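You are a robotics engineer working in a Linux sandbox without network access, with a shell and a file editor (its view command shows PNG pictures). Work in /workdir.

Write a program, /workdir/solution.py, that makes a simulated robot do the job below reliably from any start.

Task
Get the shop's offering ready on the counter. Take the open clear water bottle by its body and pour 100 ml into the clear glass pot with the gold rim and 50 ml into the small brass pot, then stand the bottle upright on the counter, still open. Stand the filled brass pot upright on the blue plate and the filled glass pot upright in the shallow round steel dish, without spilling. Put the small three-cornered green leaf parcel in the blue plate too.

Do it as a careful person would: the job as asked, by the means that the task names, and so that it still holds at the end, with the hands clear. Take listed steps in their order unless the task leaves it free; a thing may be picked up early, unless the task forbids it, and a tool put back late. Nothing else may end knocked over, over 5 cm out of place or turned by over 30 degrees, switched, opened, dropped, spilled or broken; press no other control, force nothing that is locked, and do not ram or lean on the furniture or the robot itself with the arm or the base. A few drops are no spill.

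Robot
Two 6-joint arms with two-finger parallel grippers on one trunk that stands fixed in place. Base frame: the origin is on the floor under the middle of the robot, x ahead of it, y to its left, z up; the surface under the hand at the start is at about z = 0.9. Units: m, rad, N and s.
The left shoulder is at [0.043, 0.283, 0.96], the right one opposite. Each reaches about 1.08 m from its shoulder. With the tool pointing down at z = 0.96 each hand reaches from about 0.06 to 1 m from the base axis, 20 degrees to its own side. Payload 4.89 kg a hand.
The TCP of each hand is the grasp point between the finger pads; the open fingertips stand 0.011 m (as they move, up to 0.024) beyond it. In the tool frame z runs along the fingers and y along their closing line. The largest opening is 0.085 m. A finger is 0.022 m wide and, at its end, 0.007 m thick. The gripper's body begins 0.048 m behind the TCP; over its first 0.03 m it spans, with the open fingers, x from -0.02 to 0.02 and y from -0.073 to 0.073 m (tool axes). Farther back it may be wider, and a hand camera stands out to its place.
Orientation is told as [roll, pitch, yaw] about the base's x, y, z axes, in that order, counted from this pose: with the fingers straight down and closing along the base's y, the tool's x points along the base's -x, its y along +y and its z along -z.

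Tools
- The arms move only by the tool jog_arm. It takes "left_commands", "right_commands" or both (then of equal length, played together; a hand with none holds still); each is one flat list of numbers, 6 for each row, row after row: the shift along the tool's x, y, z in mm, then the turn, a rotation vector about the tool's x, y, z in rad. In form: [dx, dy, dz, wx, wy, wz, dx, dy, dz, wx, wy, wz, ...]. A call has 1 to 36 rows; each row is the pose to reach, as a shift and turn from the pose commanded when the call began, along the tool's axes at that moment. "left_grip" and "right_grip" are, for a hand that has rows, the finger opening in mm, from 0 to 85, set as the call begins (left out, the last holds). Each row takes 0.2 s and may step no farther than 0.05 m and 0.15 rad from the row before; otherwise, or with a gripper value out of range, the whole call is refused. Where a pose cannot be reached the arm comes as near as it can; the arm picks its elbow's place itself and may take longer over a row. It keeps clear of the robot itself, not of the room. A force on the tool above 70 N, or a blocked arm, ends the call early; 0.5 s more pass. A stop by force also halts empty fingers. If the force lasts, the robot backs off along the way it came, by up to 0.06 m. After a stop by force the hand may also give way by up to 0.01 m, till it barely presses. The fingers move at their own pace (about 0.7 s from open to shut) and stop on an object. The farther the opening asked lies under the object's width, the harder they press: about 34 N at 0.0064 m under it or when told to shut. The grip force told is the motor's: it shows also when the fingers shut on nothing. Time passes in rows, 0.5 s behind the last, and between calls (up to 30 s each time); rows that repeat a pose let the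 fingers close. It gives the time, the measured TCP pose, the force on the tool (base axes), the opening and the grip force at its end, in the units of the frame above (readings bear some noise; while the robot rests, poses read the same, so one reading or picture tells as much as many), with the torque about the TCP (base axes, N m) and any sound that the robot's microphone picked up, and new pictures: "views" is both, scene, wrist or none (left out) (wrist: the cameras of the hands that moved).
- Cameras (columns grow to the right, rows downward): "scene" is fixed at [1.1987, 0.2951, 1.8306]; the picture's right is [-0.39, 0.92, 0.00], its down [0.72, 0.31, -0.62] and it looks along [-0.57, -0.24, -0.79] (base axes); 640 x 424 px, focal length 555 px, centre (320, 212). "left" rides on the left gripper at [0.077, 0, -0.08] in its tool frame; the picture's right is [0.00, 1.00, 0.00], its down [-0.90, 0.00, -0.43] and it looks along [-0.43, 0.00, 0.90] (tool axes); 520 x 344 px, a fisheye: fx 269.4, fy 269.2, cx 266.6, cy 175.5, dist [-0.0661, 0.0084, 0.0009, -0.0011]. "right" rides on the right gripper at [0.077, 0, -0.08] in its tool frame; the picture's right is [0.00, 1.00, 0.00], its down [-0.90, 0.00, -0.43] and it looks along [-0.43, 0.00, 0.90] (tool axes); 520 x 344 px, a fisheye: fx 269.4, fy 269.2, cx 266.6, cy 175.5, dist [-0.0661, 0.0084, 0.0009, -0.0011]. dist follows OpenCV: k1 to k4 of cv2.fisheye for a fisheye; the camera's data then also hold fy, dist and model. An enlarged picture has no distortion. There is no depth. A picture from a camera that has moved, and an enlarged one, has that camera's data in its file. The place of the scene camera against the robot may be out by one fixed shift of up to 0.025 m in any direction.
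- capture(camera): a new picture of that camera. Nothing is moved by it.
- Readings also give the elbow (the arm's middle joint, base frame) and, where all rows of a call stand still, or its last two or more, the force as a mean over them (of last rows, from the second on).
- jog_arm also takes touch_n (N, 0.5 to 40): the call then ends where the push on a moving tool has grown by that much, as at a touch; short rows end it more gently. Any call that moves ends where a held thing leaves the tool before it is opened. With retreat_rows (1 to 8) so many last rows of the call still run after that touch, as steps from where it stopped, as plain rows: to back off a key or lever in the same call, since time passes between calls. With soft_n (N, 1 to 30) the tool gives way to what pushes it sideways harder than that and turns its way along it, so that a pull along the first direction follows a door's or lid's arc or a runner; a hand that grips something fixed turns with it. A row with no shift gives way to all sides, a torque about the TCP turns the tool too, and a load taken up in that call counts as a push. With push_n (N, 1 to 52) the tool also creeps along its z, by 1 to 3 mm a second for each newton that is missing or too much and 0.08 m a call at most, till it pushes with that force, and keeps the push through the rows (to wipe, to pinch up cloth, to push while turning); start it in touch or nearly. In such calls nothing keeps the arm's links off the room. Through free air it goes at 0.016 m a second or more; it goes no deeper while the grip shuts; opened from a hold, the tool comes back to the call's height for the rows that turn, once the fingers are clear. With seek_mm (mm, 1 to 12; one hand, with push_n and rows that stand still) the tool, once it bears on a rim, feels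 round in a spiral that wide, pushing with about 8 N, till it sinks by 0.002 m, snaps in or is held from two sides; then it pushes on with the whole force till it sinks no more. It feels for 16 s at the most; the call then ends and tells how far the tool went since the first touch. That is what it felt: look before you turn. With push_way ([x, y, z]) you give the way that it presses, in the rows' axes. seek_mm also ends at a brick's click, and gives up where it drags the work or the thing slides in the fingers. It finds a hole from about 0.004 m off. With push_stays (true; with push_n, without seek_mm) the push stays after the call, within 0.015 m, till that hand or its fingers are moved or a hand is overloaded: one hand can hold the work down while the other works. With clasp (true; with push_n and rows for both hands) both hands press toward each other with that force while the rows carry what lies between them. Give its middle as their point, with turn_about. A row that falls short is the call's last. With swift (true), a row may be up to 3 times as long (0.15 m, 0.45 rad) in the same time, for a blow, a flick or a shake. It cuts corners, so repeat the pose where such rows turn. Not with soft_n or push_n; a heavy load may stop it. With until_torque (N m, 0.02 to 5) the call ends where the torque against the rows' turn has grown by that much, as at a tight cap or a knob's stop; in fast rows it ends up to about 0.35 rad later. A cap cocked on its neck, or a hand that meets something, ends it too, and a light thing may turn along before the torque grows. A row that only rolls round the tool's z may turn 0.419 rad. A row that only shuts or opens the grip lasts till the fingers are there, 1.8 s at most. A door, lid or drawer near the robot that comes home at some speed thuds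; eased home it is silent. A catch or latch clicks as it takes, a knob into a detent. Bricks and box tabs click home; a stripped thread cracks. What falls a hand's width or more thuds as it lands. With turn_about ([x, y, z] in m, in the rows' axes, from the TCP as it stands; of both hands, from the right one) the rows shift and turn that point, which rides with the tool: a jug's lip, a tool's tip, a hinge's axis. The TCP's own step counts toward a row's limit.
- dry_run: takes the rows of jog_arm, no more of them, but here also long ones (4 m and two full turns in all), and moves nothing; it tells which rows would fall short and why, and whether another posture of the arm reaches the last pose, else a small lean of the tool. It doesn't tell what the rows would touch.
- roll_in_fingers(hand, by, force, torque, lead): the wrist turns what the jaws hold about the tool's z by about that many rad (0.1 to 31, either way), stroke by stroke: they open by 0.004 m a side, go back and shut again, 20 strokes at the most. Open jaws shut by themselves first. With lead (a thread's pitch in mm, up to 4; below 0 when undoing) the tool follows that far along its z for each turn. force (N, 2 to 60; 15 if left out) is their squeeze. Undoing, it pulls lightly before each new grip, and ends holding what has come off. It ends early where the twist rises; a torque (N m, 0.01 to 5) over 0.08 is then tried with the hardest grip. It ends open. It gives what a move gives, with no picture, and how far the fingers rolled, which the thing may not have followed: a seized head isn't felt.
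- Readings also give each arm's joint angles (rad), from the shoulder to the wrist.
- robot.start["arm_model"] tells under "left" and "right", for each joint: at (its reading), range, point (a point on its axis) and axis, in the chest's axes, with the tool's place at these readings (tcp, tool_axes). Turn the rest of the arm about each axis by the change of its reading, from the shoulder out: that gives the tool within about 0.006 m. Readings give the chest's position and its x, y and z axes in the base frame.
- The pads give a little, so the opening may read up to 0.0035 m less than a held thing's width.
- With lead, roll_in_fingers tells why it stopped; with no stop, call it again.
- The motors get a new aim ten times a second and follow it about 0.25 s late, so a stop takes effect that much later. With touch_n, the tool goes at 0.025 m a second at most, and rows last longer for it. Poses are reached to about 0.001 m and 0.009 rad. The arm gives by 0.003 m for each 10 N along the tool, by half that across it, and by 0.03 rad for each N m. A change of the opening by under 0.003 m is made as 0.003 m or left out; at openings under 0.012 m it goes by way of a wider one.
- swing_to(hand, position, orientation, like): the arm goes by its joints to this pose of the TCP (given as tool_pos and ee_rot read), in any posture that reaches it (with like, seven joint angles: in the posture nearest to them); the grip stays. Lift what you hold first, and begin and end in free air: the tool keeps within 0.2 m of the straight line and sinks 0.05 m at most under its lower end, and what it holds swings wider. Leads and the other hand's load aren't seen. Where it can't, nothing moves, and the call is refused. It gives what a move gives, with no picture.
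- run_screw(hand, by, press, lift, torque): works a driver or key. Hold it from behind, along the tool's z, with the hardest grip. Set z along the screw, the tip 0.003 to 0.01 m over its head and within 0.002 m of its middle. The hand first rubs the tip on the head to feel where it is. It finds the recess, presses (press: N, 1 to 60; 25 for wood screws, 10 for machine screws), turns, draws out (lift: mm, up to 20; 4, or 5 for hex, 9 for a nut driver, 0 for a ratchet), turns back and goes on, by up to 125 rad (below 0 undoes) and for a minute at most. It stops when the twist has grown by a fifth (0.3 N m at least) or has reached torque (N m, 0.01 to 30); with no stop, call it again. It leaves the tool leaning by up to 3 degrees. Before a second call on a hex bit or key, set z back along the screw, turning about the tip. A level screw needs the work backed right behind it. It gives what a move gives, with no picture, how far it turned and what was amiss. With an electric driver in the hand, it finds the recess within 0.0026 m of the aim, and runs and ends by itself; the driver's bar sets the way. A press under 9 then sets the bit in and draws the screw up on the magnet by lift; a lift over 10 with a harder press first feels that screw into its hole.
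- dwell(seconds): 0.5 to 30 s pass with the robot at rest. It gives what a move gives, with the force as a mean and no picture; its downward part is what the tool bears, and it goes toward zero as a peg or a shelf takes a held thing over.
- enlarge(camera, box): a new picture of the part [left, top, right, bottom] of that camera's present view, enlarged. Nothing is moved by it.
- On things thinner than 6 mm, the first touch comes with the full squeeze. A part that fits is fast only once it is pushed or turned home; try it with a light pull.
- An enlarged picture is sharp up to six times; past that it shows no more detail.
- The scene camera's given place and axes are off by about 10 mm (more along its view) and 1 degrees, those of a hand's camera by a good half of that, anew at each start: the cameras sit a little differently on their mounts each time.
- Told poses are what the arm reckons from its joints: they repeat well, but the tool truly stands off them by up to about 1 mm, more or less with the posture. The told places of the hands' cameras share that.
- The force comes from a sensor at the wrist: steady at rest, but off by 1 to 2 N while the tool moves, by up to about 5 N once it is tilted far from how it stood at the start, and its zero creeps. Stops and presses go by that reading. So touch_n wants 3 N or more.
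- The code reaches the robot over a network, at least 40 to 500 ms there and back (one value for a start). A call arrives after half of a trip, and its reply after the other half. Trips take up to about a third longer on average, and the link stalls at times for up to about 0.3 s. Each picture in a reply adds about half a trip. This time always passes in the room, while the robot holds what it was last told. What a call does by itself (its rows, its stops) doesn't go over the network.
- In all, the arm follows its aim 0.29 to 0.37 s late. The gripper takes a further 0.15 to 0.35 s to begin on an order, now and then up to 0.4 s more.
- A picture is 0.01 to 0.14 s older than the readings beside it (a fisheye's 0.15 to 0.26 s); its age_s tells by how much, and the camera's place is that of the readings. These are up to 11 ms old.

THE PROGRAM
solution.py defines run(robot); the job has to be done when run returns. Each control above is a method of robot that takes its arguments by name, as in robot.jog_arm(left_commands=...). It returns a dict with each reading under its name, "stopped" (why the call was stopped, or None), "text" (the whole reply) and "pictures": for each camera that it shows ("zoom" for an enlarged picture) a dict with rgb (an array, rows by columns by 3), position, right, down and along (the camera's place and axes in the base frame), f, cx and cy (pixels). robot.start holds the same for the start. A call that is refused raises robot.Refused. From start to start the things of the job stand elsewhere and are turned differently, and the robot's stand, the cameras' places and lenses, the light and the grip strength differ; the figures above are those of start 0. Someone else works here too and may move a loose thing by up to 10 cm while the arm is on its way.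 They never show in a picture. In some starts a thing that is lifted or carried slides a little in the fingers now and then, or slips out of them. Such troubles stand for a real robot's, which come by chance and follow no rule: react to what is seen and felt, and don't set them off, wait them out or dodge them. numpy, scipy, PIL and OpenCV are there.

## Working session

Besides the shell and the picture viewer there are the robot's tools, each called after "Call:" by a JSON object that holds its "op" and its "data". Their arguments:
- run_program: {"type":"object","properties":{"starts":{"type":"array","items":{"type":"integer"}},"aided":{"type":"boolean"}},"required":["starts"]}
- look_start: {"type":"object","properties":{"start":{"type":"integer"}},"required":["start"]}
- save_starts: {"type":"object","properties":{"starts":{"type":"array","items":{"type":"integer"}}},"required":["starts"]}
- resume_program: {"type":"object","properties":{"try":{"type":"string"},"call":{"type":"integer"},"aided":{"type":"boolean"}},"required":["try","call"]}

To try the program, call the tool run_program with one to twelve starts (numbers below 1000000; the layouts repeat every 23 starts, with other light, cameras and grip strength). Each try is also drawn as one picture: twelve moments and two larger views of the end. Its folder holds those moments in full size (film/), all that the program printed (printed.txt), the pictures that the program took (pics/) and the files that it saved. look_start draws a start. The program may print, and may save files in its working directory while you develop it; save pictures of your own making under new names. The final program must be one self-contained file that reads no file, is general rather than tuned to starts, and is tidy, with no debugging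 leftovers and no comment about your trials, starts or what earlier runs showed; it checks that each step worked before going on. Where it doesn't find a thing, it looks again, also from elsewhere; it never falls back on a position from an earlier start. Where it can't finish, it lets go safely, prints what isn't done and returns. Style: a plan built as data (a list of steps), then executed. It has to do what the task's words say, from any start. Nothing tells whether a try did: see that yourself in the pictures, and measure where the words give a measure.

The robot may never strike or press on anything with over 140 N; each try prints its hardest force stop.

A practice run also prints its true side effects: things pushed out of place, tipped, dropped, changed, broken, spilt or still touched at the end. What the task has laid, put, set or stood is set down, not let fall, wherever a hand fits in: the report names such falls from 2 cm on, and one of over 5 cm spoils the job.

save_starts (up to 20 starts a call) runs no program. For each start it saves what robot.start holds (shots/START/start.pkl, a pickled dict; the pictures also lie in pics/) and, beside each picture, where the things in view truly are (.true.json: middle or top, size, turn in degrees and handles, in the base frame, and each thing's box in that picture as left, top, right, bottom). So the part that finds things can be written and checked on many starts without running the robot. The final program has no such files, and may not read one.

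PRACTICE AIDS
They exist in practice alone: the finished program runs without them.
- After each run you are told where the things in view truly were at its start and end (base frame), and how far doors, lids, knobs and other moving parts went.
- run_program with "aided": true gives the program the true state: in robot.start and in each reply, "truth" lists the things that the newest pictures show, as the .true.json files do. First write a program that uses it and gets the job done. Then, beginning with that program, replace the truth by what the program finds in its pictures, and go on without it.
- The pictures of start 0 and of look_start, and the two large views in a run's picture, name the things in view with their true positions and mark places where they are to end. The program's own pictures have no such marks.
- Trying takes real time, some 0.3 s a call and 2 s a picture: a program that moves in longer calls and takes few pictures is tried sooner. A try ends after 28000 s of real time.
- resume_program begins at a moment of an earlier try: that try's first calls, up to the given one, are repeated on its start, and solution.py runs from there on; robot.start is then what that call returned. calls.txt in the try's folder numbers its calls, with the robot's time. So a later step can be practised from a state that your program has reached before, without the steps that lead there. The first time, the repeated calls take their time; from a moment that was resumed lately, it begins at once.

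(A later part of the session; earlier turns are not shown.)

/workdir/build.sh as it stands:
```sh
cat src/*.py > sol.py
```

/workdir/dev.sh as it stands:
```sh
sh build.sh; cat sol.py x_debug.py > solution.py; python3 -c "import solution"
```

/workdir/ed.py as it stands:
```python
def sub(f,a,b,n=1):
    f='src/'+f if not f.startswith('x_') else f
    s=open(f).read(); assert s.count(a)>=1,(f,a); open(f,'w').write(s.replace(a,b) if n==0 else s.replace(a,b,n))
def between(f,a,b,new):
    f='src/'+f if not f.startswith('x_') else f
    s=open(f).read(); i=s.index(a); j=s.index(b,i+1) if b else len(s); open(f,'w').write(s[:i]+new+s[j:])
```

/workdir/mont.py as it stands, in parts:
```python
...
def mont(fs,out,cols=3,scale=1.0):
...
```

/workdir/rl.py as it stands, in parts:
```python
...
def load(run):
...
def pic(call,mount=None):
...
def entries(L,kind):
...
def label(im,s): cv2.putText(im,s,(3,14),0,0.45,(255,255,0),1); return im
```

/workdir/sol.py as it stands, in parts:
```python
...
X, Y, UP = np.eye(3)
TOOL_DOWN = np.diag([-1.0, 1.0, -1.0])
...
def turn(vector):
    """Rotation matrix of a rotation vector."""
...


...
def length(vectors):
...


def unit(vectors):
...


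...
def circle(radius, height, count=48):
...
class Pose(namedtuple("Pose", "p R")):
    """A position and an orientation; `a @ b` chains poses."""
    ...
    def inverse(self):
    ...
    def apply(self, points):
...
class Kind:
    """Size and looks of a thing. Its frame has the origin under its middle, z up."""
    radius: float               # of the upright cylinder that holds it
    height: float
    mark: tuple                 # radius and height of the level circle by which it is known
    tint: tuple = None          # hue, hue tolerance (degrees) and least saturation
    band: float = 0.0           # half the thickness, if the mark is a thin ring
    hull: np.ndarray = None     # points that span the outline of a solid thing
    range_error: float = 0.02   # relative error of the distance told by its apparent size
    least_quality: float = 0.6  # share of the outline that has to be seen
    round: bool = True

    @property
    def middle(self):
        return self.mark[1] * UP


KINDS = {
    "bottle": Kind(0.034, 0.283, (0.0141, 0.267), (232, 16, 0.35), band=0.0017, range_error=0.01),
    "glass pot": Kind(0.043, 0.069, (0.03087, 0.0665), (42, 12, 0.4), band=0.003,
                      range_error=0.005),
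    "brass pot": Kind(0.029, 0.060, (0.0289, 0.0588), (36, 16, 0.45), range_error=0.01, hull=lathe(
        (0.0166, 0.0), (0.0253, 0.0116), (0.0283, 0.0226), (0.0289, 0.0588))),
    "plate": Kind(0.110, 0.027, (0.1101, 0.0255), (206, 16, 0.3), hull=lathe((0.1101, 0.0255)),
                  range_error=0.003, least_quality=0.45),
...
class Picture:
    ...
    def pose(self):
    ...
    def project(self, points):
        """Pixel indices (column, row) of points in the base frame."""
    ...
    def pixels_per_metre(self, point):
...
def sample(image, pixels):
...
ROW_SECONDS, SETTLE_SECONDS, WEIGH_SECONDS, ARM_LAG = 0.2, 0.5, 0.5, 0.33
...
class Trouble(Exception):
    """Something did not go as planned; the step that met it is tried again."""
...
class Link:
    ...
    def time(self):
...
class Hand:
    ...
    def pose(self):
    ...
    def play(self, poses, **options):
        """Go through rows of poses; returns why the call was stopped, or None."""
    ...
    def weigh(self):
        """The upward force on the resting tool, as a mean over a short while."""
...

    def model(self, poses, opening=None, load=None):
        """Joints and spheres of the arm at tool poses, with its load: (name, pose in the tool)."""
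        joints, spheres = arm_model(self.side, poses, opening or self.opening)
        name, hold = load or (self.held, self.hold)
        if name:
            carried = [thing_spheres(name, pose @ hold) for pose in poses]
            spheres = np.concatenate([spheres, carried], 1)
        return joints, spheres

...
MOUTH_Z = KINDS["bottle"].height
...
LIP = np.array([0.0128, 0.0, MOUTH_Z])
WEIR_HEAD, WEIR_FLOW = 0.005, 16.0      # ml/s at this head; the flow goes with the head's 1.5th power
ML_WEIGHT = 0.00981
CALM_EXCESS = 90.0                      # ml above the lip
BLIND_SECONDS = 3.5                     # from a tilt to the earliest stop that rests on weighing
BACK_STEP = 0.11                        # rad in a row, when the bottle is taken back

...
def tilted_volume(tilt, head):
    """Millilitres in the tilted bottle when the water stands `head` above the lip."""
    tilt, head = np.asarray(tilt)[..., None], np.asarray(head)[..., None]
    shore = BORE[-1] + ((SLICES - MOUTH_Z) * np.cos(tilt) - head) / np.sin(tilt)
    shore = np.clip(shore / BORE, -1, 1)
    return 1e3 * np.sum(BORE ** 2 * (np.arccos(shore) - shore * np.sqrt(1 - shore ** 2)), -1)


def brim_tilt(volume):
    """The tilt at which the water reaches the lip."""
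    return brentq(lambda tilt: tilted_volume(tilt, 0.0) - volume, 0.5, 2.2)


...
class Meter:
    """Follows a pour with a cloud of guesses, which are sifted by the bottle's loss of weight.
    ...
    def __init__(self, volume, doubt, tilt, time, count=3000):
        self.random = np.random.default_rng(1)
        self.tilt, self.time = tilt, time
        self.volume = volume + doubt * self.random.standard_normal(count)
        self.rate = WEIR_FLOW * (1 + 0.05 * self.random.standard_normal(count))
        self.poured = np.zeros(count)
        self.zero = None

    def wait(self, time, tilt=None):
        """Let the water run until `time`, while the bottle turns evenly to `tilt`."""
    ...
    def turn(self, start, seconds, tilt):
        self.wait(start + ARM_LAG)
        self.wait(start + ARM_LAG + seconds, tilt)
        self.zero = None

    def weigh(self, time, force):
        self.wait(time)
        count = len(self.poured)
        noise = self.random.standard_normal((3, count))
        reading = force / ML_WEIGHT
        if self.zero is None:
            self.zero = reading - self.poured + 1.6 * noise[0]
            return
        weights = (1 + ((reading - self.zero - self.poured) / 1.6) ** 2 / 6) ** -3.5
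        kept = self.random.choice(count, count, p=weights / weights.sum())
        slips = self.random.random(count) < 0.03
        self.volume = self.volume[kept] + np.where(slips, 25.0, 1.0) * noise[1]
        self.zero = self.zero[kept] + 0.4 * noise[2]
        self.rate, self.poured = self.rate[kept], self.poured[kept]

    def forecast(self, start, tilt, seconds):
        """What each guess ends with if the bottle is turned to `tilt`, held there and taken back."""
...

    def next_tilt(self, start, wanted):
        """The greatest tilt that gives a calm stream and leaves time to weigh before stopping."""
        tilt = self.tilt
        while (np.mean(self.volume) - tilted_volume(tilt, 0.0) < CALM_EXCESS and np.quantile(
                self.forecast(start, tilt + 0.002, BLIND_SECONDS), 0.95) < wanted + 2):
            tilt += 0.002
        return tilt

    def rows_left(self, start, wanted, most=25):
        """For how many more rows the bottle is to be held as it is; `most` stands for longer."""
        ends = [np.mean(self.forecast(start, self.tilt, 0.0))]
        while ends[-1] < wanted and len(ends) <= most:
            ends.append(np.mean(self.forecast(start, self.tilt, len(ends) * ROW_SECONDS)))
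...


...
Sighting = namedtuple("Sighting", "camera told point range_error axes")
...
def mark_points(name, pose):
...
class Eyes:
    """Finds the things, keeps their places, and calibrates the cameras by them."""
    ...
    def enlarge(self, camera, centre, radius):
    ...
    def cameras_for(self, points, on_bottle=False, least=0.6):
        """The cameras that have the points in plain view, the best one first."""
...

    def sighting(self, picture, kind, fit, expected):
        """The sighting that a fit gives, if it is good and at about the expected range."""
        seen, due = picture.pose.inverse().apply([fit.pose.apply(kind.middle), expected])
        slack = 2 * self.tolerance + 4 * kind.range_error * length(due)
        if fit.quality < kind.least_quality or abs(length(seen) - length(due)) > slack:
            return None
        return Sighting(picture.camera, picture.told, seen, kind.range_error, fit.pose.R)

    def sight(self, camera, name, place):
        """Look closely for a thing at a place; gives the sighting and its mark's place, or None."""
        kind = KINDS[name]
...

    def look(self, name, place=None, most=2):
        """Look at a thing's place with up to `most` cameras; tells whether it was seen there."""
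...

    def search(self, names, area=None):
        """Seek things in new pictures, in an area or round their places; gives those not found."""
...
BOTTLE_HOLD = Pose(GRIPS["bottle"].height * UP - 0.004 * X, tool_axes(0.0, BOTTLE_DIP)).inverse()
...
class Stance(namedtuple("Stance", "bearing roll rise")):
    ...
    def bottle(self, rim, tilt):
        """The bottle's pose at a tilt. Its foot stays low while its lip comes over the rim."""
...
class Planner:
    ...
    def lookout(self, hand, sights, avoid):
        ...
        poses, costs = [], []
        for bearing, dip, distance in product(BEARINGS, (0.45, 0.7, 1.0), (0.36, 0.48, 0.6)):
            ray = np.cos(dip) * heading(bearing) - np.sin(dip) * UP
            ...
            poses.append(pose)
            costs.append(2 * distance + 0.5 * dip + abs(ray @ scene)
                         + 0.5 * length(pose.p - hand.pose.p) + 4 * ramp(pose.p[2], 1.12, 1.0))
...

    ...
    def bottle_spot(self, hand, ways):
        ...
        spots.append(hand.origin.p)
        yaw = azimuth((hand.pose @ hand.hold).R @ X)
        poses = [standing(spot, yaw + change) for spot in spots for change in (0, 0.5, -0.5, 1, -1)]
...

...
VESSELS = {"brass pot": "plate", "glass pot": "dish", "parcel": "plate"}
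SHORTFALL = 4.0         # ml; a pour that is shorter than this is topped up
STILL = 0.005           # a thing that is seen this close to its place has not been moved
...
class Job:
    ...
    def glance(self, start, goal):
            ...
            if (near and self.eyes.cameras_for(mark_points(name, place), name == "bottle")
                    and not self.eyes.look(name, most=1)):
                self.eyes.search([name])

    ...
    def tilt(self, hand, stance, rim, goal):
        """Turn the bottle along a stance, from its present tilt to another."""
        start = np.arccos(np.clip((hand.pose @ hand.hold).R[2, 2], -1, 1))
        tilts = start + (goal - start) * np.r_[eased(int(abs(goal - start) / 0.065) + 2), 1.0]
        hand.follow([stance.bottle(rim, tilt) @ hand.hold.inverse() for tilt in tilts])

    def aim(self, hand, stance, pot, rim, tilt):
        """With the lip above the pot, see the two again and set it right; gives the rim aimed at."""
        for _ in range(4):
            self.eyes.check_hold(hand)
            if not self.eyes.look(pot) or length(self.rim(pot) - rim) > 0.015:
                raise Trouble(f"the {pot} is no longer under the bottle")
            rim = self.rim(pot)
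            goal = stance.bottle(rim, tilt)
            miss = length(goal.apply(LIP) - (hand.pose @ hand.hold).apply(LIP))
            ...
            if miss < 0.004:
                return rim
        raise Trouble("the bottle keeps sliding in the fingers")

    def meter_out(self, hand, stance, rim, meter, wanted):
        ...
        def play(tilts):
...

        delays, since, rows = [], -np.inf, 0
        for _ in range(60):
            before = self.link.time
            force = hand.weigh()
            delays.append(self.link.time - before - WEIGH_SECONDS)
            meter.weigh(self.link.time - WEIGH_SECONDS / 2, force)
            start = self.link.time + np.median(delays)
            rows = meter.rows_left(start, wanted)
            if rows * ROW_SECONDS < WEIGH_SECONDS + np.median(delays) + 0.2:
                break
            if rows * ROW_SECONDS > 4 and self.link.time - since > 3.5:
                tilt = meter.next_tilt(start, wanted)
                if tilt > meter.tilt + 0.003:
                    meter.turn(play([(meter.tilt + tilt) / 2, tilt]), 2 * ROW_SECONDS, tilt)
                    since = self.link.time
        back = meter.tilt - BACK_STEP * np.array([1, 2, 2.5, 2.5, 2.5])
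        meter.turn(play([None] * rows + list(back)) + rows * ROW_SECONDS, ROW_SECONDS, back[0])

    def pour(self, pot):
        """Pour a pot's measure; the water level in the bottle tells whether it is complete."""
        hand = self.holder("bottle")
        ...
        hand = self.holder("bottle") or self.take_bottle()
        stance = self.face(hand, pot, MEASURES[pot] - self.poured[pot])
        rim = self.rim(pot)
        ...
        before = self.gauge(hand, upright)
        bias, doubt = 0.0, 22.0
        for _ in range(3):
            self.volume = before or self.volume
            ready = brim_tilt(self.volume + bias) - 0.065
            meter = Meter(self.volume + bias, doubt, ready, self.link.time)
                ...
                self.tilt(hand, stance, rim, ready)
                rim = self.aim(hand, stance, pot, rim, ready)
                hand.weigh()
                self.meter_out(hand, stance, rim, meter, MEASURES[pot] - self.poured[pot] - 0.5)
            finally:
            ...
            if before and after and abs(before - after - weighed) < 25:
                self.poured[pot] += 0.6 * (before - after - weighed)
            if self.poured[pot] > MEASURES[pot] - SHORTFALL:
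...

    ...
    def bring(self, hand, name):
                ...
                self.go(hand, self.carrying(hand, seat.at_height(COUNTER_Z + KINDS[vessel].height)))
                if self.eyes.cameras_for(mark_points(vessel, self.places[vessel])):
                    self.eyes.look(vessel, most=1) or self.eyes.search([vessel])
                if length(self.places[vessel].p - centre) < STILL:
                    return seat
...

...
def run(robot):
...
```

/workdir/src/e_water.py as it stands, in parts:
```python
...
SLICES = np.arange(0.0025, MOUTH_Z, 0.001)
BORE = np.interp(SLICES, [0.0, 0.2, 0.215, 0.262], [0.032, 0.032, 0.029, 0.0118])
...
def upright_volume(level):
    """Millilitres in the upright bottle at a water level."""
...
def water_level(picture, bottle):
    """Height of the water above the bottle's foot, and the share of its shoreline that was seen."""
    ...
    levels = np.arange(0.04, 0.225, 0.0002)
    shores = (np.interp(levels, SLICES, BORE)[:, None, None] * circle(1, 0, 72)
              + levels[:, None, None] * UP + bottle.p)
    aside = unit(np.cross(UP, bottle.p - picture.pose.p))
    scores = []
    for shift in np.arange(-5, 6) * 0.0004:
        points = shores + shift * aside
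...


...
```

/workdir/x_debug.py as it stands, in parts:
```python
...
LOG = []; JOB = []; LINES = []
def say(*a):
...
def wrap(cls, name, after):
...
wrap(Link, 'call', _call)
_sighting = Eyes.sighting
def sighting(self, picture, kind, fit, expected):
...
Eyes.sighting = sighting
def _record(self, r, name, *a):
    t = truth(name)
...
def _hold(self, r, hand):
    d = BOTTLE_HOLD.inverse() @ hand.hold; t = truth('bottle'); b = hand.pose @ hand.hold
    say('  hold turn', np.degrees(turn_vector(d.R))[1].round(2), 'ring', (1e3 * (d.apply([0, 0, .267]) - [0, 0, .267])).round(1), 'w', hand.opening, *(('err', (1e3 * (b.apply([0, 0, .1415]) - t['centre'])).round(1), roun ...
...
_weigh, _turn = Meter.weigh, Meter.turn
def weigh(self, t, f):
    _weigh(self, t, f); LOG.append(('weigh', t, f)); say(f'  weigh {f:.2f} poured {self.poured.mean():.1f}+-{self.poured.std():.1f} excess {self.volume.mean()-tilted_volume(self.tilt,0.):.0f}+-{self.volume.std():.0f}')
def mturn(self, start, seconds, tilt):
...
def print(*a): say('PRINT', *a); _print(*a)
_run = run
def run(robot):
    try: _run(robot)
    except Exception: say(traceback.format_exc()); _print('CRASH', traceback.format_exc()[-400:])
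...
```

View /workdir/view/a.png

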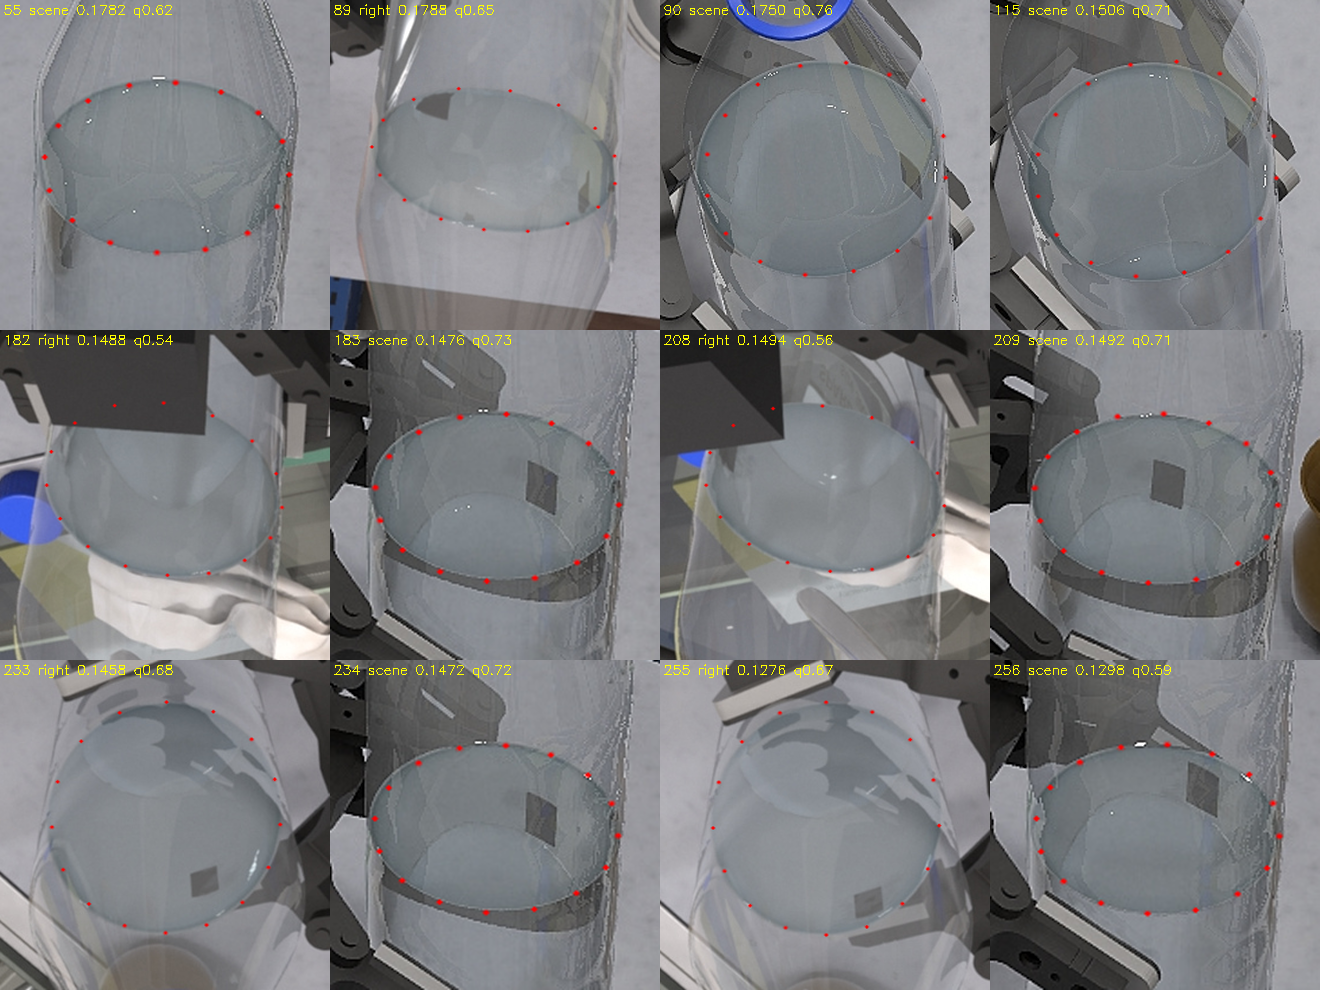

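```bash
cd /workdir; cat > t13.py <<'E'
from rl import *
L,C=load(sys.argv[1])
for n,call,e in entries(L,'level'):
    p=pic(call,e[4]); b=Pose(*e[3]); t=[x for x in call[3].get('truth') or [] if x['name']=='water bottle']
    c=b.p+e[2][0]*UP; told=pic(call)
    print(n,p.camera[0],e[2][0].round(4),'b',(b.p*1e3).round(1),'axis',(1e3*b.R[:2,2]).round(1),'true',t and t[0]['centre'],'mount shift mm',((p.project(c)-told.project(c))/p.pixels_per_metre(c)*1e3).round(1),'elev',round(np.degrees(np.arcsin(unit(p.pose.p-c)[2]))))
E
python3 t13.py 010;  sed -n '/STEP pour 50/,/STANCE/p' runs/010_start23/log.txt | head -0; grep -E "^ 1(78|84)\.[0-9]|^ 20(0|7)\.|^ 226" runs/010_start23/log.txt
```

```text
53 l 0.1778 b [648.4  50.1 900. ] axis [0. 0.] true [0.647, 0.05, 1.041] mount shift mm [-1.2 -4.4] elev 31
54 r 0.1778 b [648.4  50.1 900. ] axis [0. 0.] true [0.647, 0.05, 1.041] mount shift mm [ 6.5 -2.8] elev 26
55 s 0.1782 b [648.4  50.1 900. ] axis [0. 0.] true [0.647, 0.05, 1.041] mount shift mm [-1.1 -0.7] elev 44
89 r 0.1788 b [ 562.1 -293.1  915. ] axis [-0.8 -3.6] true [0.561, -0.294, 1.056] mount shift mm [ 4.1 -3.6] elev 35
90 s 0.175 b [ 562.1 -293.1  915. ] axis [-0.8 -3.6] true [0.561, -0.294, 1.056] mount shift mm [1.8 3.7] elev 60
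114 r 0.1498 b [ 562.5 -294.1  913.8] axis [-4.5 -0.1] true [0.561, -0.294, 1.055] mount shift mm [ 3.9 -4.1] elev 39
115 s 0.1506 b [ 562.5 -294.1  913.8] axis [-4.5 -0.1] true [0.561, -0.294, 1.055] mount shift mm [2.2 4. ] elev 61
157 r 0.1488 b [ 562.8 -294.3  913.9] axis [-2.   1.4] true [0.561, -0.294, 1.055] mount shift mm [ 3.9 -4.1] elev 39
158 s 0.1498 b [ 562.8 -294.3  913.9] axis [-2.   1.4] true [0.561, -0.294, 1.055] mount shift mm [2.2 4. ] elev 61
182 r 0.1488 b [641.6  86.1 914.2] axis [-0. -2.] true [0.641, 0.086, 1.055] mount shift mm [ 3.7 -4.5] elev 45
183 s 0.1476 b [641.6  86.1 914.2] axis [-0. -2.] true [0.641, 0.086, 1.055] mount shift mm [-1.4 -0.5] elev 43
208 r 0.1494 b [670.7  62.9 913.6] axis [4.5 0.4] true [0.67, 0.063, 1.055] mount shift mm [ 3.7 -4.5] elev 42
209 s 0.1492 b [670.7  62.9 913.6] axis [4.5 0.4] true [0.67, 0.063, 1.055] mount shift mm [-0.6 -1.1] elev 44
233 r 0.1458 b [641.6  87.3 913.5] axis [-0.1 -5.5] true [0.641, 0.087, 1.054] mount shift mm [ 4.8 -5.7] elev 68
234 s 0.1472 b [641.6  87.3 913.5] axis [-0.1 -5.5] true [0.641, 0.086, 1.055] mount shift mm [-1.2 -0.6] elev 43
255 r 0.1276 b [642.2  85.4 913.5] axis [-1.8 -0.5] true [0.641, 0.085, 1.054] mount shift mm [ 4.7 -5.9] elev 69
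256 s 0.1298 b [642.2  85.4 913.5] axis [-1.8 -0.5] true [0.641, 0.085, 1.054] mount shift mm [-0.9 -0.4] elev 44
 178.0   ring right 0.32 [0.7241 0.1668 0.9924] #185
 178.0   ring scene 0.34 [0.7227 0.1678 0.9934] #186
 178.0   hold turn 0.11 ring [ 0.3  0.  -0.3] w 0.0632 err [ 1.3 -0.1 -1. ] 80.2 80
 178.0   see brass pot right q0.50 dr5 [0.741 0.186 0.959] REJECT #187
 184.3 PRINT pour 50 ml into the brass pot: the brass pot is no longer under the bottle
 184.3   see brass pot right q0.67 dr0 [0.741 0.186 0.959]  #189
 184.3   see brass pot scene q0.98 dr-9 [0.741 0.185 0.959]  #190
 184.3   at brass pot err [ 1.5 -0.3]
 184.3   see brass pot right q0.69 dr1 [0.741 0.186 0.959]  #191
 184.3   at brass pot err [ 1.5 -0.3]
 184.3   see plate right q1.00 dr-0 [0.715 0.422 0.926]  #192
 184.3   at plate err [ 1.8 -0.3]
 184.3   see cap scene q1.00 dr18 [ 0.771 -0.051  0.916]  #193
 184.3   at cap err [ 0.9 -0.9]
 184.3   route right [0.54 0.17 1.28] (1, np.float64(1.28))
 200.9   ring right 0.31 [0.713  0.1665 1.007 ] #211
 200.9   ring scene 0.34 [0.7293 0.1626 0.9954] #212
 200.9   hold turn -0.6 ring [-1.6  0.  -0.1] w 0.0632 err [ 0.4  0.4 -0.8] 79.4 80
 200.9   see brass pot right q0.52 dr6 [0.741 0.186 0.959] REJECT #213
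 207.3 PRINT pour 50 ml into the brass pot: the brass pot is no longer under the bottle
 207.3   see brass pot right q0.67 dr0 [0.741 0.186 0.959]  #215
 207.3   see brass pot scene q0.98 dr-9 [0.741 0.185 0.959]  #216
 207.3   at brass pot err [ 1.3 -0.3]
 207.3   see brass pot right q0.69 dr-0 [0.741 0.186 0.959]  #217
 207.3   at brass pot err [ 1.3 -0.3]
 207.3   see plate right q1.00 dr0 [0.715 0.422 0.926]  #218
 207.3   at plate err [ 1.6 -0.2]
 207.3   see cap scene q1.00 dr18 [ 0.771 -0.051  0.916]  #219
 207.3   at cap err [ 0.8 -0.9]
 207.3   route right [0.62 0.07 1.32] (1, np.float64(1.32))
 226.0   ring right 0.34 [0.7222 0.1661 0.9949] #236
 226.0   ring scene 0.34 [0.7223 0.1672 0.9944] #237
 226.0   hold turn -0.08 ring [-0.2  0.  -0.9] w 0.0632 err [ 0.3 -0.9 -1.1] 79.6 80
 226.0   see brass pot right q0.65 dr-1 [0.74  0.186 0.959]  #238
 226.0   at brass pot err [ 1.1 -0.3]
```

```bash
cd /workdir; cat > t14.py <<'E'
from rl import *
L,C=load('010')
E={n:(call,e) for n,call,e in entries(L,'level')}
ims=[]
for a,b in ((90,115),(89,114)):
  for n in (a,b):
    call,e=E[n]; p=pic(call,E[a][1][4]); c=np.array([.562,-.294,1.075])
    R=p.pose.R; ray=unit(c-p.pose.p); u=unit(np.cross(ray,UP)); v=np.cross(ray,u)
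    g=np.arange(-.06,.06,.00025); P=c+g[None,:,None]*u+g[:,None,None]*v
    im=sample(p.rgb,p.project(P)).astype(np.uint8); print(n,{k:v for k,v in p.data.items() if k!='rgb'},p.rgb.shape)
    for k in range(0,480,40): im[k,::4]=(255,0,0); im[::4,k]=(255,0,0)
    ims.append(label(im,str(n)))
mont(ims,'view/a.png',2,1)
for n in (85,88,110,113): print(n,C[n-1][1],C[n-1][3].get('left_tool_pos'),C[n-1][3].get('left_ee_rot'))
E
python3 t14.py
```

```text
90 {'position': array([ 0.6778, -0.6642,  1.7724]), 'right': array([0.9911, 0.133 , 0.    ]), 'down': array([ 0.1043, -0.7772, -0.6205]), 'along': array([-0.0825,  0.615 , -0.7842]), 'f': 2124.1, 'cx': 502.6, 'cy': -129.6, 'age_s': 0.129} (424, 640, 3)
115 {'position': array([ 0.6778, -0.6642,  1.7724]), 'right': array([0.9911, 0.133 , 0.    ]), 'down': array([ 0.1043, -0.7772, -0.6205]), 'along': array([-0.0825,  0.615 , -0.7842]), 'f': 2124.1, 'cx': 496.7, 'cy': -170.8, 'age_s': 0.118} (424, 640, 3)
89 {'position': array([0.5515, 0.0067, 1.3043]), 'right': array([ 0.9648,  0.2629, -0.0032]), 'down': array([ 0.1293, -0.4644,  0.8761]), 'along': array([ 0.2289, -0.8457, -0.4821]), 'f': 1203.8, 'cx': 494.4, 'cy': 440.7, 'age_s': 0.211} (520, 520, 3)
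114 {'position': array([0.5515, 0.0067, 1.3043]), 'right': array([ 0.9648,  0.2629, -0.0031]), 'down': array([ 0.1293, -0.4644,  0.8761]), 'along': array([ 0.2289, -0.8457, -0.4821]), 'f': 1236.2, 'cx': 496.2, 'cy': 535.8, 'age_s': 0.21} (520, 520, 3)
85 jog_arm [0.5587, -0.2919, 1.0236] [-0.011, -1.189, -0.597]
88 jog_arm [0.5587, -0.2912, 1.0246] [0.009, -1.182, -0.621]
110 jog_arm [0.559, -0.2922, 1.0256] [0.007, -1.185, -0.614]
113 jog_arm [0.5587, -0.2918, 1.0234] [0.007, -1.187, -0.614]
```

View /workdir/view/a.png

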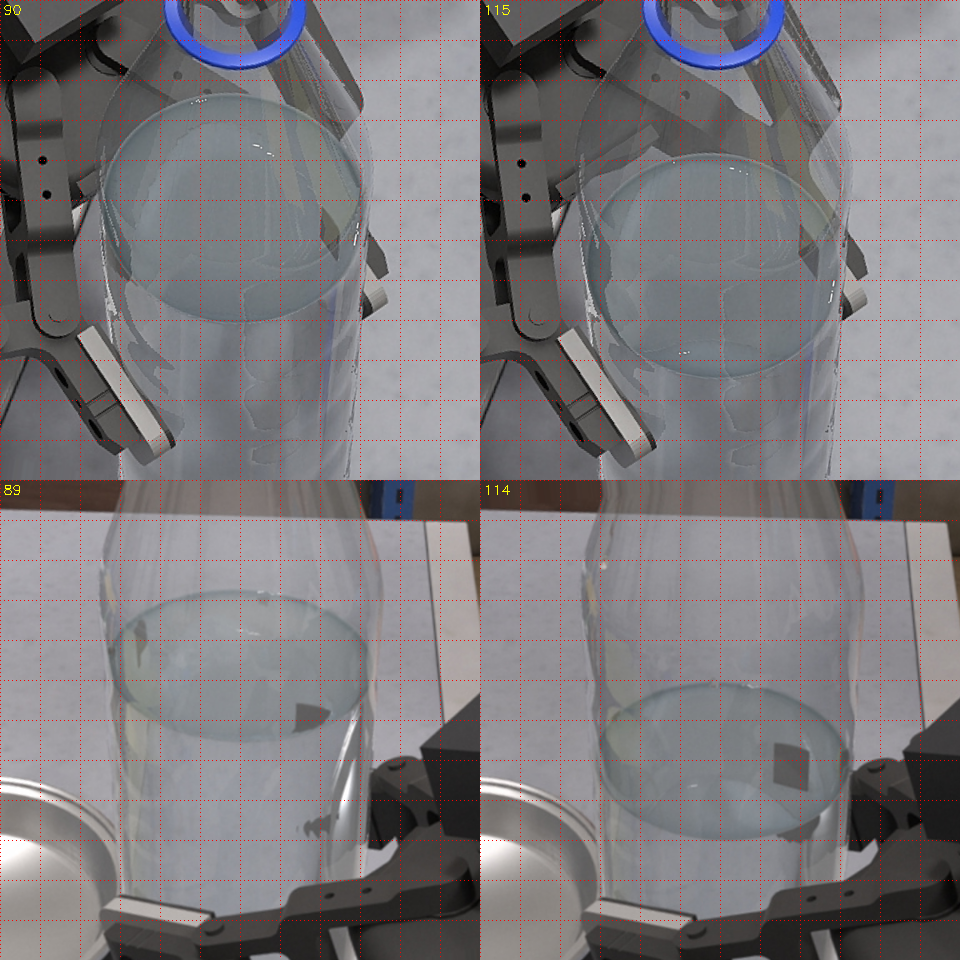

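```bash
cd /workdir; python3 - <<'E'
from ed import *
sub('e_water.py','''    shores = (np.interp(levels, SLICES, BORE)[:, None, None] * circle(1, 0, 72)
              + levels[:, None, None] * UP + bottle.p)''','''    shores = (np.interp(levels, SLICES, BORE)[:, None, None] * circle(1, 0, 72)
              + bottle.apply(levels[:, None, None] * UP))''')
sub('e_water.py','np.arange(-5, 6) * 0.0004','np.arange(-7, 8) * 0.0005')
E
sh build.sh; cat > t15.py <<'E'
from rl import *
L,C=load(sys.argv[1])
for n,call,e in entries(L,'level'):
    p=pic(call,e[4]); b=Pose(*e[3]); r=water_level(p,b); print(n,p.camera[0],e[2][0].round(4),np.round(r,4),round(upright_volume(r[0]),1))
def tool(r,s): return Pose(np.array(r[s+'_tool_pos']),Rotation.from_euler('xyz',r[s+'_ee_rot']).as_matrix()@TOOL_DOWN)
for n,call,e in entries(L,'turn'):
    r=call[3]; print(n,'cmd',np.degrees(e[3]).round(2),'meas',np.degrees(np.arccos((tool(r,'left')@BOTTLE_HOLD).R[2,2])).round(2),'next',np.degrees(np.arccos((tool(C[n][3],'left')@BOTTLE_HOLD).R[2,2])).round(2), r['time'],e[1])
for n,call,e in entries(L,'meter'): print(n,e[1])
E
python3 t15.py 010; cat t8.py
```

```text
53 l 0.1778 [0.1778 0.5736] 565.5
54 r 0.1778 [0.1778 0.5826] 565.5
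55 s 0.1782 [0.178  0.6212] 566.2
89 r 0.1788 [0.1786 0.6417] 568.1
90 s 0.175 [0.176  0.7255] 559.8
114 r 0.1498 [0.1498 0.6976] 475.5
115 s 0.1506 [0.15   0.7134] 476.1
157 r 0.1488 [0.149 0.719] 472.9
158 s 0.1498 [0.1494 0.6984] 474.2
182 r 0.1488 [0.1488 0.5345] 472.3
183 s 0.1476 [0.1478 0.7431] 469.0
208 r 0.1494 [0.149 0.569] 472.9
209 s 0.1492 [0.149  0.7029] 472.9
233 r 0.1458 [0.148  0.6946] 469.7
234 s 0.1472 [0.148 0.71 ] 469.7
255 r 0.1276 [0.1282 0.685 ] 406.0
256 s 0.1298 [0.13   0.5749] 411.8
99 cmd 83.32 meas 83.47 next 83.34 82.6 81.69999999999999
104 cmd 84.81 meas 84.67 next 84.63 88.4 87.5
108 cmd 78.51 meas 69.1 next 0.46 94.1 92.6
124 cmd 83.95 meas 83.79 next 83.79 113.8 112.89999999999999
143 cmd 84.18 meas 83.79 next 83.79 135.9 135.0
151 cmd 77.88 meas 68.61 next 0.12 145.7 144.2
242 cmd 85.18 meas 85.12 next 85.12 231.4 230.5
246 cmd 86.21 meas 86.51 next 86.4 236.3 235.4
249 cmd 79.91 meas 70.42 next 0.27 241.2 239.7
90 (567.2637338282012, 22.0, 1.3441808045907138, 70.8)
115 (np.float64(456.3085738355346), 10.0, 1.3972572344612904, 101.8)
183 (470.22100502607856, 22.0, 1.391241554657352, 171.7)
209 (473.8801379427999, 22.0, 1.3896433407310524, 194.6)
234 (466.8277510079157, 22.0, 1.3927173811343911, 219.8)
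from sol import *
import pickle,glob,json
D=[]
for s,off in((23,0),(46,0)):
    for e in pickle.load(open(f'runs/007_start{s}/log.pkl','rb')):
        if e[0]=='pour' and len(e[6])>10: D.append(e)
hs=np.linspace(0,.02,81)
def weir(h):
    r=.0118; y=np.linspace(0,1,41)[1:]-1/80; yy=h[:,None]*y; return (2*np.sqrt(np.maximum(yy*(2*r-yy),0))*np.sqrt(2*9.81*(h[:,None]-yy))).mean(1)*h*1e6
def sim(th,E,Q,ts):
    Vs=tilted_volume(th,hs); V=Vs[0]+E; out=[]; T=np.arange(0,ts[-1]+.1,.02)
    for t in T: out.append(V-Vs[0]); V-=.02*np.interp(V,Vs,Q)
    return np.interp(ts,T,out)
for name,law,x0 in (('weir',lambda x:x[0]*weir(hs),[.6]),('pow',lambda x:x[0]*(hs/.005)**x[1],[10,2])):
    def res(x):
        o=[]
        for k,e in enumerate(D):
            rec=np.array(e[6][1:]); ts=rec[:,0]-rec[0,0]
            o+=list(-sim(e[3],x[2*k],law(x[4:]),ts)+x[2*k+1]-rec[:,1]/.00981)
        return np.array(o)
    r=least_squares(res,[140,-400,100,-560]+x0); print(name,r.x.round(2),r.fun.std().round(2)); print(r.fun.round(1))
print(weir(np.array([.002,.004,.005,.006,.008,.01])))
# scene visibility
miss={}
for d in sorted(glob.glob('shots/*')):
    t=json.load(open(glob.glob(d+'/pics/*scene.true.json')[0])); t=t['things'] if isinstance(t,dict) else t
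    n={x['name'] for x in t}
    for k in('water bottle','glass pot','brass pot','blue plate','parts dish','leaf parcel'):
        if k not in n: miss.setdefault(k,[]).append(d[6:])
print(miss)
c=np.array([json.load(open(glob.glob(d+'/pics/*_scene.json')[0]))['position'] for d in glob.glob('shots/*')]); print(c.min(0),c.max(0))
```

```bash
cd /workdir; cat > t16.py <<'E'
# fit the flow model to logged pours, with measured tilts
from rl import *
def tool(r,s): return Pose(np.array(r[s+'_tool_pos']),Rotation.from_euler('xyz',r[s+'_ee_rot']).as_matrix()@TOOL_DOWN)
def episodes(run):
    L=pickle.load(open(run,'rb')); eps=[]; ep=None; vol=None; hold=BOTTLE_HOLD
    for e in L:
        if e[0]=='call':
            last=e
            if e[1]=='jog_arm': side='left' if 'left_commands' in e[2] else 'right'
        elif e[0]=='hold': hold=Pose(*e[1])
        elif e[0]=='volume':
            if ep and ep['ev']: ep['after']=e[1]; eps.append(ep)
            ep=None; vol=e[1]
        elif e[0]=='meter': ep=dict(run=run.split('/')[1],before=vol,ev=[],args=e[1])
        elif e[0] in('weigh','turn') and ep:
            tl=np.arccos((tool(last[3],side)@hold).R[2,2])
            ep['ev'].append((e[0],e[1],e[2],tl if e[0]=='weigh' or e[2]>.3 else e[3]))
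    return eps
def simulate(ep,off,rate,power,lag):
    ev=ep['ev']; T=[ev[0][1]-1]; A=[ev[0][3]]
    for k,e in enumerate(ev):
        if e[0]=='turn':
            nxt=ev[k+1][3] if k+1<len(ev) else e[3]
            T+=[e[1]+lag,e[1]+lag+e[2]]; A+=[A[-1],nxt]
    ts=np.arange(T[0],T[-1]+.3,.04); a=np.interp(ts,T,A); ag=np.linspace(a.min(),a.max()+1e-3,40)
    brim=np.interp(a,ag,tv(ag,0.)); full=np.interp(a,ag,tv(ag,.005)); V=ep['before']+off; out=[]
    for b,f in zip(brim,full): out.append(V); V-=.04*rate*(max(V-b,0)/(f-b))**power
    p=out[0]-np.array(out); res=[]; seg=[]
    for e in ev[1:]+[('turn',)]:
        if e[0]=='weigh': seg.append(e[2]/.00981-np.interp(e[1],ts,p))
        elif seg: res+=list(np.array(seg)-np.mean(seg)); seg=[]
    return np.array(res),p[-1]
def tv(tilt,head):
    tilt, head = np.asarray(tilt)[..., None], np.asarray(head)[..., None]
    shore = np.clip((BORE[-1] + ((SLICES - MOUTH_Z) * np.cos(tilt) - head) / np.sin(tilt))/BORE,-1,1)
    return 1e3 * np.sum(BORE ** 2 * (np.arccos(shore) - shore * np.sqrt(1 - shore ** 2)), -1)
if __name__=='__main__':
    eps=[e for a in sys.argv[1:] for r in sorted(glob.glob(f'runs/{a}*/log.pkl')) for e in episodes(r) if e['before'] and e.get('after')]
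    def res(x,show=False):
        o=[]
        for k,ep in enumerate(eps):
            r,p=simulate(ep,x[4+k],*x[:3]); d=(ep['before']-ep['after'])*x[3]
            o+=list(r/1.5)+[(p-d)/2.5]
            if show: print(ep['run'],'V',round(ep['before']),'off',round(x[4+k]),'model',round(p,1),'level',round(d,1),'rms',r.std().round(1))
        return np.r_[o,(x[2]-1.5)/.2,(x[3]-1)/.02,(x[1]-1.5)/.3]
    def res2(x,show=False):
        return res(x,show)
    x0=np.r_[16,1.5,.33,1,[-28]*len(eps)]
    def res(x,show=False):
        o=[]
        for k,ep in enumerate(eps):
            r,p=simulate(ep,x[4+k],*x[:3]); d=(ep['before']-ep['after'])*x[3]
            o+=list(r/1.5)+[(p-d)/2.5]
            if show: print(ep['run'],'V',round(ep['before']),'off',round(x[4+k]),'model',round(p,1),'level',round(d,1),'rms',r.std().round(1))
        return np.r_[o,(x[2]-.33)/.1,(x[3]-1)/.03,(x[1]-1.5)/.3]
    r=least_squares(res,x0,loss='soft_l1',f_scale=2,x_scale=np.r_[1,.1,.1,.02,[5]*len(eps)],diff_step=1e-3); print('rate,power,lag,scale',r.x[:4].round(3),'offset',r.x[4:].mean().round(1),r.x[4:].std().round(1)); res(r.x,True)
E
python3 t16.py 010
```

```text
rate,power,lag,scale [22.481  1.45   0.35   0.999] offset -37.2 5.3
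010_start23 V 567 off -30 model 91.8 level 91.4 rms 0.7
010_start23 V 476 off -43 model 0.0 level 3.1 rms 1.7
010_start23 V 467 off -38 model 55.4 level 56.0 rms 0.8
```

```bash
cd /workdir; python3 - <<'E'
from ed import *
sub('e_water.py','''WEIR_HEAD, WEIR_FLOW = 0.005, 16.0      # ml/s at this head; the flow goes with the head's 1.5th power
''','''SILL = 0.0022                           # water begins to run when it stands so far above the lip
WEIR_HEAD, WEIR_FLOW = 0.005, 20.0      # ml/s at this head; the flow goes with the head's 1.5th power
''')
sub('e_water.py','CALM_EXCESS = 90.0                      # ml above the lip','CALM_EXCESS, LEAST_EXCESS = 65.0, 18.0  # ml above the sill, for a stream that is neither wild nor drips')
sub('e_water.py','''when the water stands `head` above the lip."""
    tilt, head = np.asarray(tilt)[..., None], np.asarray(head)[..., None]
    shore = BORE[-1] + ((SLICES - MOUTH_Z) * np.cos(tilt) - head) / np.sin(tilt)''','''when the water stands `head` above the sill."""
    tilt = np.asarray(tilt)[..., None]
    shore = BORE[-1] + ((SLICES - MOUTH_Z) * np.cos(tilt) - SILL - head) / np.sin(tilt)''')
sub('e_water.py','"""The tilt at which the water reaches the lip."""','"""The tilt at which the water begins to run."""')
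sub('e_water.py','WEIR_FLOW * (1 + 0.05 *','WEIR_FLOW * (1 + 0.08 *')
sub('e_water.py','''    def weigh(self, time, force):
        self.wait(time)
''','''    def weigh(self, time, force, tilt):
        self.wait(time, tilt)
''')
sub('e_water.py','''        self.wait(start + ARM_LAG + seconds, tilt)
        self.zero = None''','''        self.wait(start + ARM_LAG + seconds, tilt)
        self.volume = self.volume + 2.0 * self.random.standard_normal(len(self.volume))
        self.zero = None''')
between('e_water.py','    def next_tilt','    def rows_left','''    def next_tilt(self, start, wanted):
        """The greatest tilt that gives a calm stream and leaves time to weigh before stopping."""
        volume = np.mean(self.volume)
        low, high = (brim_tilt(volume - excess) for excess in (LEAST_EXCESS, CALM_EXCESS))
        for tilt in np.arange(high, low, -0.002):
            if np.quantile(self.forecast(start, tilt, BLIND_SECONDS), 0.9) < wanted:
                return tilt
        return low

''')
sub('d_arms.py','''    @property
    def opening(self):''','''    @property
    def load(self):
        """The pose of the thing held."""
        return self.pose @ self.hold

    @property
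    def tilt(self):
        """How far the thing held leans."""
        return float(np.arccos(np.clip(self.load.R[2, 2], -1, 1)))

    @property
    def opening(self):''')
sub('d_arms.py','''def model(self, poses, opening=None, load=None):
        """Joints and spheres of the arm at tool poses, with its load: (name, pose in the tool)."""''','''def model(self, poses, opening=None, load=None):
        """Joints and spheres of the arm at tool poses, with a load: (name, pose in the tool)."""''')
sub('h_job.py','''        start = np.arccos(np.clip((hand.pose @ hand.hold).R[2, 2], -1, 1))
''','''        start = hand.tilt
''')
sub('h_job.py','(hand.pose @ hand.hold)','hand.load',0)
sub('h_job.py','hand.pose @ hand.hold','hand.load',0)
sub('g_planner.py','(hand.pose @ hand.hold)','hand.load',0)
sub('h_job.py','''            if not self.eyes.look(pot) or length(self.rim(pot) - rim) > 0.015:
                raise Trouble(f"the {pot} is no longer under the bottle")
            rim = self.rim(pot)
            goal''','''            if not self.eyes.confirm(pot):
                raise Trouble(f"the {pot} is no longer under the bottle")
            goal''')
sub('h_job.py','''see the two again and set it right; gives the rim aimed at."""''','''see the two again and set it right."""''')
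sub('h_job.py','''                return rim
        raise Trouble("the bottle keeps''','''                return
        raise Trouble("the bottle keeps''')
sub('h_job.py','rim = self.aim(hand, stance, pot, rim, ready)','self.aim(hand, stance, pot, rim, ready)')
between('h_job.py','        delays, since, rows = ','    def pour(self','''        delays, since, rows = [], -np.inf, 0
        for _ in range(60):
            before = self.link.time
            force = hand.weigh()
            delays.append(self.link.time - before - WEIGH_SECONDS)
            meter.weigh(self.link.time - WEIGH_SECONDS / 2, force, hand.tilt)
            start = self.link.time + np.median(delays)
            rows = meter.rows_left(start, wanted)
            if rows * ROW_SECONDS < WEIGH_SECONDS + np.median(delays) + 0.2:
                break
            if rows * ROW_SECONDS > 4.9 and self.link.time - since > 3.5:
                tilt = meter.next_tilt(start, wanted)
                if tilt > meter.tilt + LEAST_TURN:
                    began = play([(meter.tilt + tilt) / 2, tilt])
                    meter.turn(began, 2 * ROW_SECONDS, hand.tilt)
                    since = self.link.time
        back = meter.tilt - BACK_STEP * np.array([1, 2, 2.5, 2.5, 2.5])
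        meter.turn(play([None] * rows + list(back)) + rows * ROW_SECONDS, ROW_SECONDS, back[0])

''')
sub('e_water.py','BACK_STEP = 0.11 ','LEAST_TURN = 0.007                      # rad; the joints do not follow less\nBACK_STEP = 0.11 ')
sub('h_job.py','bias, doubt = 0.0, 22.0','bias, doubt = 0.0, 15.0')
sub('h_job.py','self.poured[pot] += 0.6 *','self.poured[pot] += 0.7 *')
sub('h_job.py','SHORTFALL = 4.0 ','SHORTFALL = 5.0 ')
sub('h_job.py','MEASURES[pot] - self.poured[pot] - 0.5)','MEASURES[pot] - self.poured[pot])')
sub('h_job.py','ready = brim_tilt(self.volume + bias) - 0.065','ready = brim_tilt(self.volume + bias) - 0.07')
# confirm
sub('f_eyes.py','''    def sighting(self, picture, kind, fit, expected):
        """The sighting that a fit gives, if it is good and at about the expected range."""
        seen, due = picture.pose.inverse().apply([fit.pose.apply(kind.middle), expected])
        slack = 2 * self.tolerance + 4 * kind.range_error * length(due)
        if fit.quality < kind.least_quality or abs(length(seen) - length(due)) > slack:
            return None
        return Sighting(picture.camera, picture.told, seen, kind.range_error, fit.pose.R)

''','')
between('f_eyes.py','    def sight(self','    def look(self','''    def sight(self, camera, name, place, least_quality=None):
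        """Look closely for a thing at a place; gives the sighting and its mark's place, or None."""
        kind = KINDS[name]
        reach = 0.012 + self.tolerance
        picture = self.enlarge(camera, place + kind.middle, kind.radius + reach + 0.005)
        fit = detect(picture, name, place, reach)
        eye, mark = picture.pose.p, fit.pose.apply(kind.middle)
        point = eye + (mark - eye) * (place[2] + kind.mark[1] - eye[2]) / (mark - eye)[2]
        slack = 2 * self.tolerance + 4 * kind.range_error * length(point - eye)
        if (fit.quality < (least_quality or kind.least_quality) or length(mark - point) > slack
                or length(point - place - kind.middle) > 0.06):
            return None
        seen = picture.pose.inverse().apply(mark)
        return Sighting(camera, picture.told, seen, kind.range_error, fit.pose.R), point

    def confirm(self, name):
        """Whether a thing, which may be hidden in part, is still at its place."""
        place = self.places[name]
        for camera in self.cameras_for(mark_points(name, place), name == "bottle", least=0.25):
            found = self.sight(camera, name, place.p, least_quality=0.3)
            if found and length(found[1] - place.apply(KINDS[name].middle)) < 0.006:
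                return True
        return False

''')
sub('h_job.py','''                    and not self.eyes.look(name, most=1)):
                self.eyes.search([name])''','''                    and not self.eyes.confirm(name)):
                self.eyes.search([name])''')
sub('h_job.py','''                if self.eyes.cameras_for(mark_points(vessel, self.places[vessel])):
                    self.eyes.look(vessel, most=1) or self.eyes.search([vessel])
''','''                if not self.eyes.confirm(vessel):
                    self.eyes.search([vessel])
''')
sub('g_planner.py','costs.append(2 * distance + 0.5 * dip + abs(ray @ scene)','costs.append(2 * distance + 1.5 * dip + abs(ray @ scene)')
sub('g_planner.py','(0.45, 0.7, 1.0), (0.36','(0.4, 0.6, 0.9), (0.36')
between('x_debug.py','_sighting = Eyes.sighting','def _record','''_detect = detect; FIT = []
def detect(picture, name, near, reach):
    fit = _detect(picture, name, near, reach); FIT[:] = [picture, fit]; return fit
def _sight(self, r, camera, name, place, **k):
    picture, fit = FIT
    say('  see', name, camera, f'q{fit.quality:.2f}', (1e3 * (fit.pose.p - place)).round().astype(int), '' if r else 'REJECT', f'#{sum(e[0]=="call" for e in LOG)}')
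    LOG.append(('sight', name, camera, fit.quality, r is not None, tuple(fit.pose), tuple(picture.mounts[camera])))
wrap(Eyes, 'sight', _sight)
wrap(Eyes, 'confirm', lambda s, r, name: r or say('UNCONFIRMED', name))
''')
sub('x_debug.py',"    d = BOTTLE_HOLD.inverse() @ hand.hold;","    LOG.append(('hold', tuple(hand.hold))); d = BOTTLE_HOLD.inverse() @ hand.hold;")
sub('x_debug.py',"""def weigh(self, t, f):
    _weigh(self, t, f); LOG""","""def weigh(self, t, f, tilt):
    _weigh(self, t, f, tilt); LOG""")
sub('x_debug.py',"""say(f'  weigh {f:.2f} ""","""say(f'  weigh {f:.2f} {np.degrees(tilt):.2f} """)
sub('x_debug.py',"""    try: _run(robot)""","""    t0 = _time.time(), _time.process_time()
    try: _run(robot); say('REAL', round(_time.time() - t0[0]), 'CPU', round(_time.process_time() - t0[1]), 'PICS', sum(bool(e[0] == 'call' and e[3].get('pictures')) for e in LOG))""")
E
sh dev.sh; python3 -c "
from sol import *
import time
m=Meter(500,15,brim_tilt(500)-.07,0.)
for w in (100,50,20,6):
    t=time.time(); a=m.next_tilt(1.,w); t1=time.time(); r=m.rows_left(1.,w); print(w,500-tilted_volume(a,0.),t1-t,time.time()-t1)
"
```

```text
100 65.03534587286907 0.004427909851074219 0.058804988861083984
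50 65.03534587286907 0.0025861263275146484 0.03916454315185547
20 27.263537884962545 0.017409801483154297 0.03752017021179199
6 18.03534587286481 0.021033763885498047 0.03594326972961426
```

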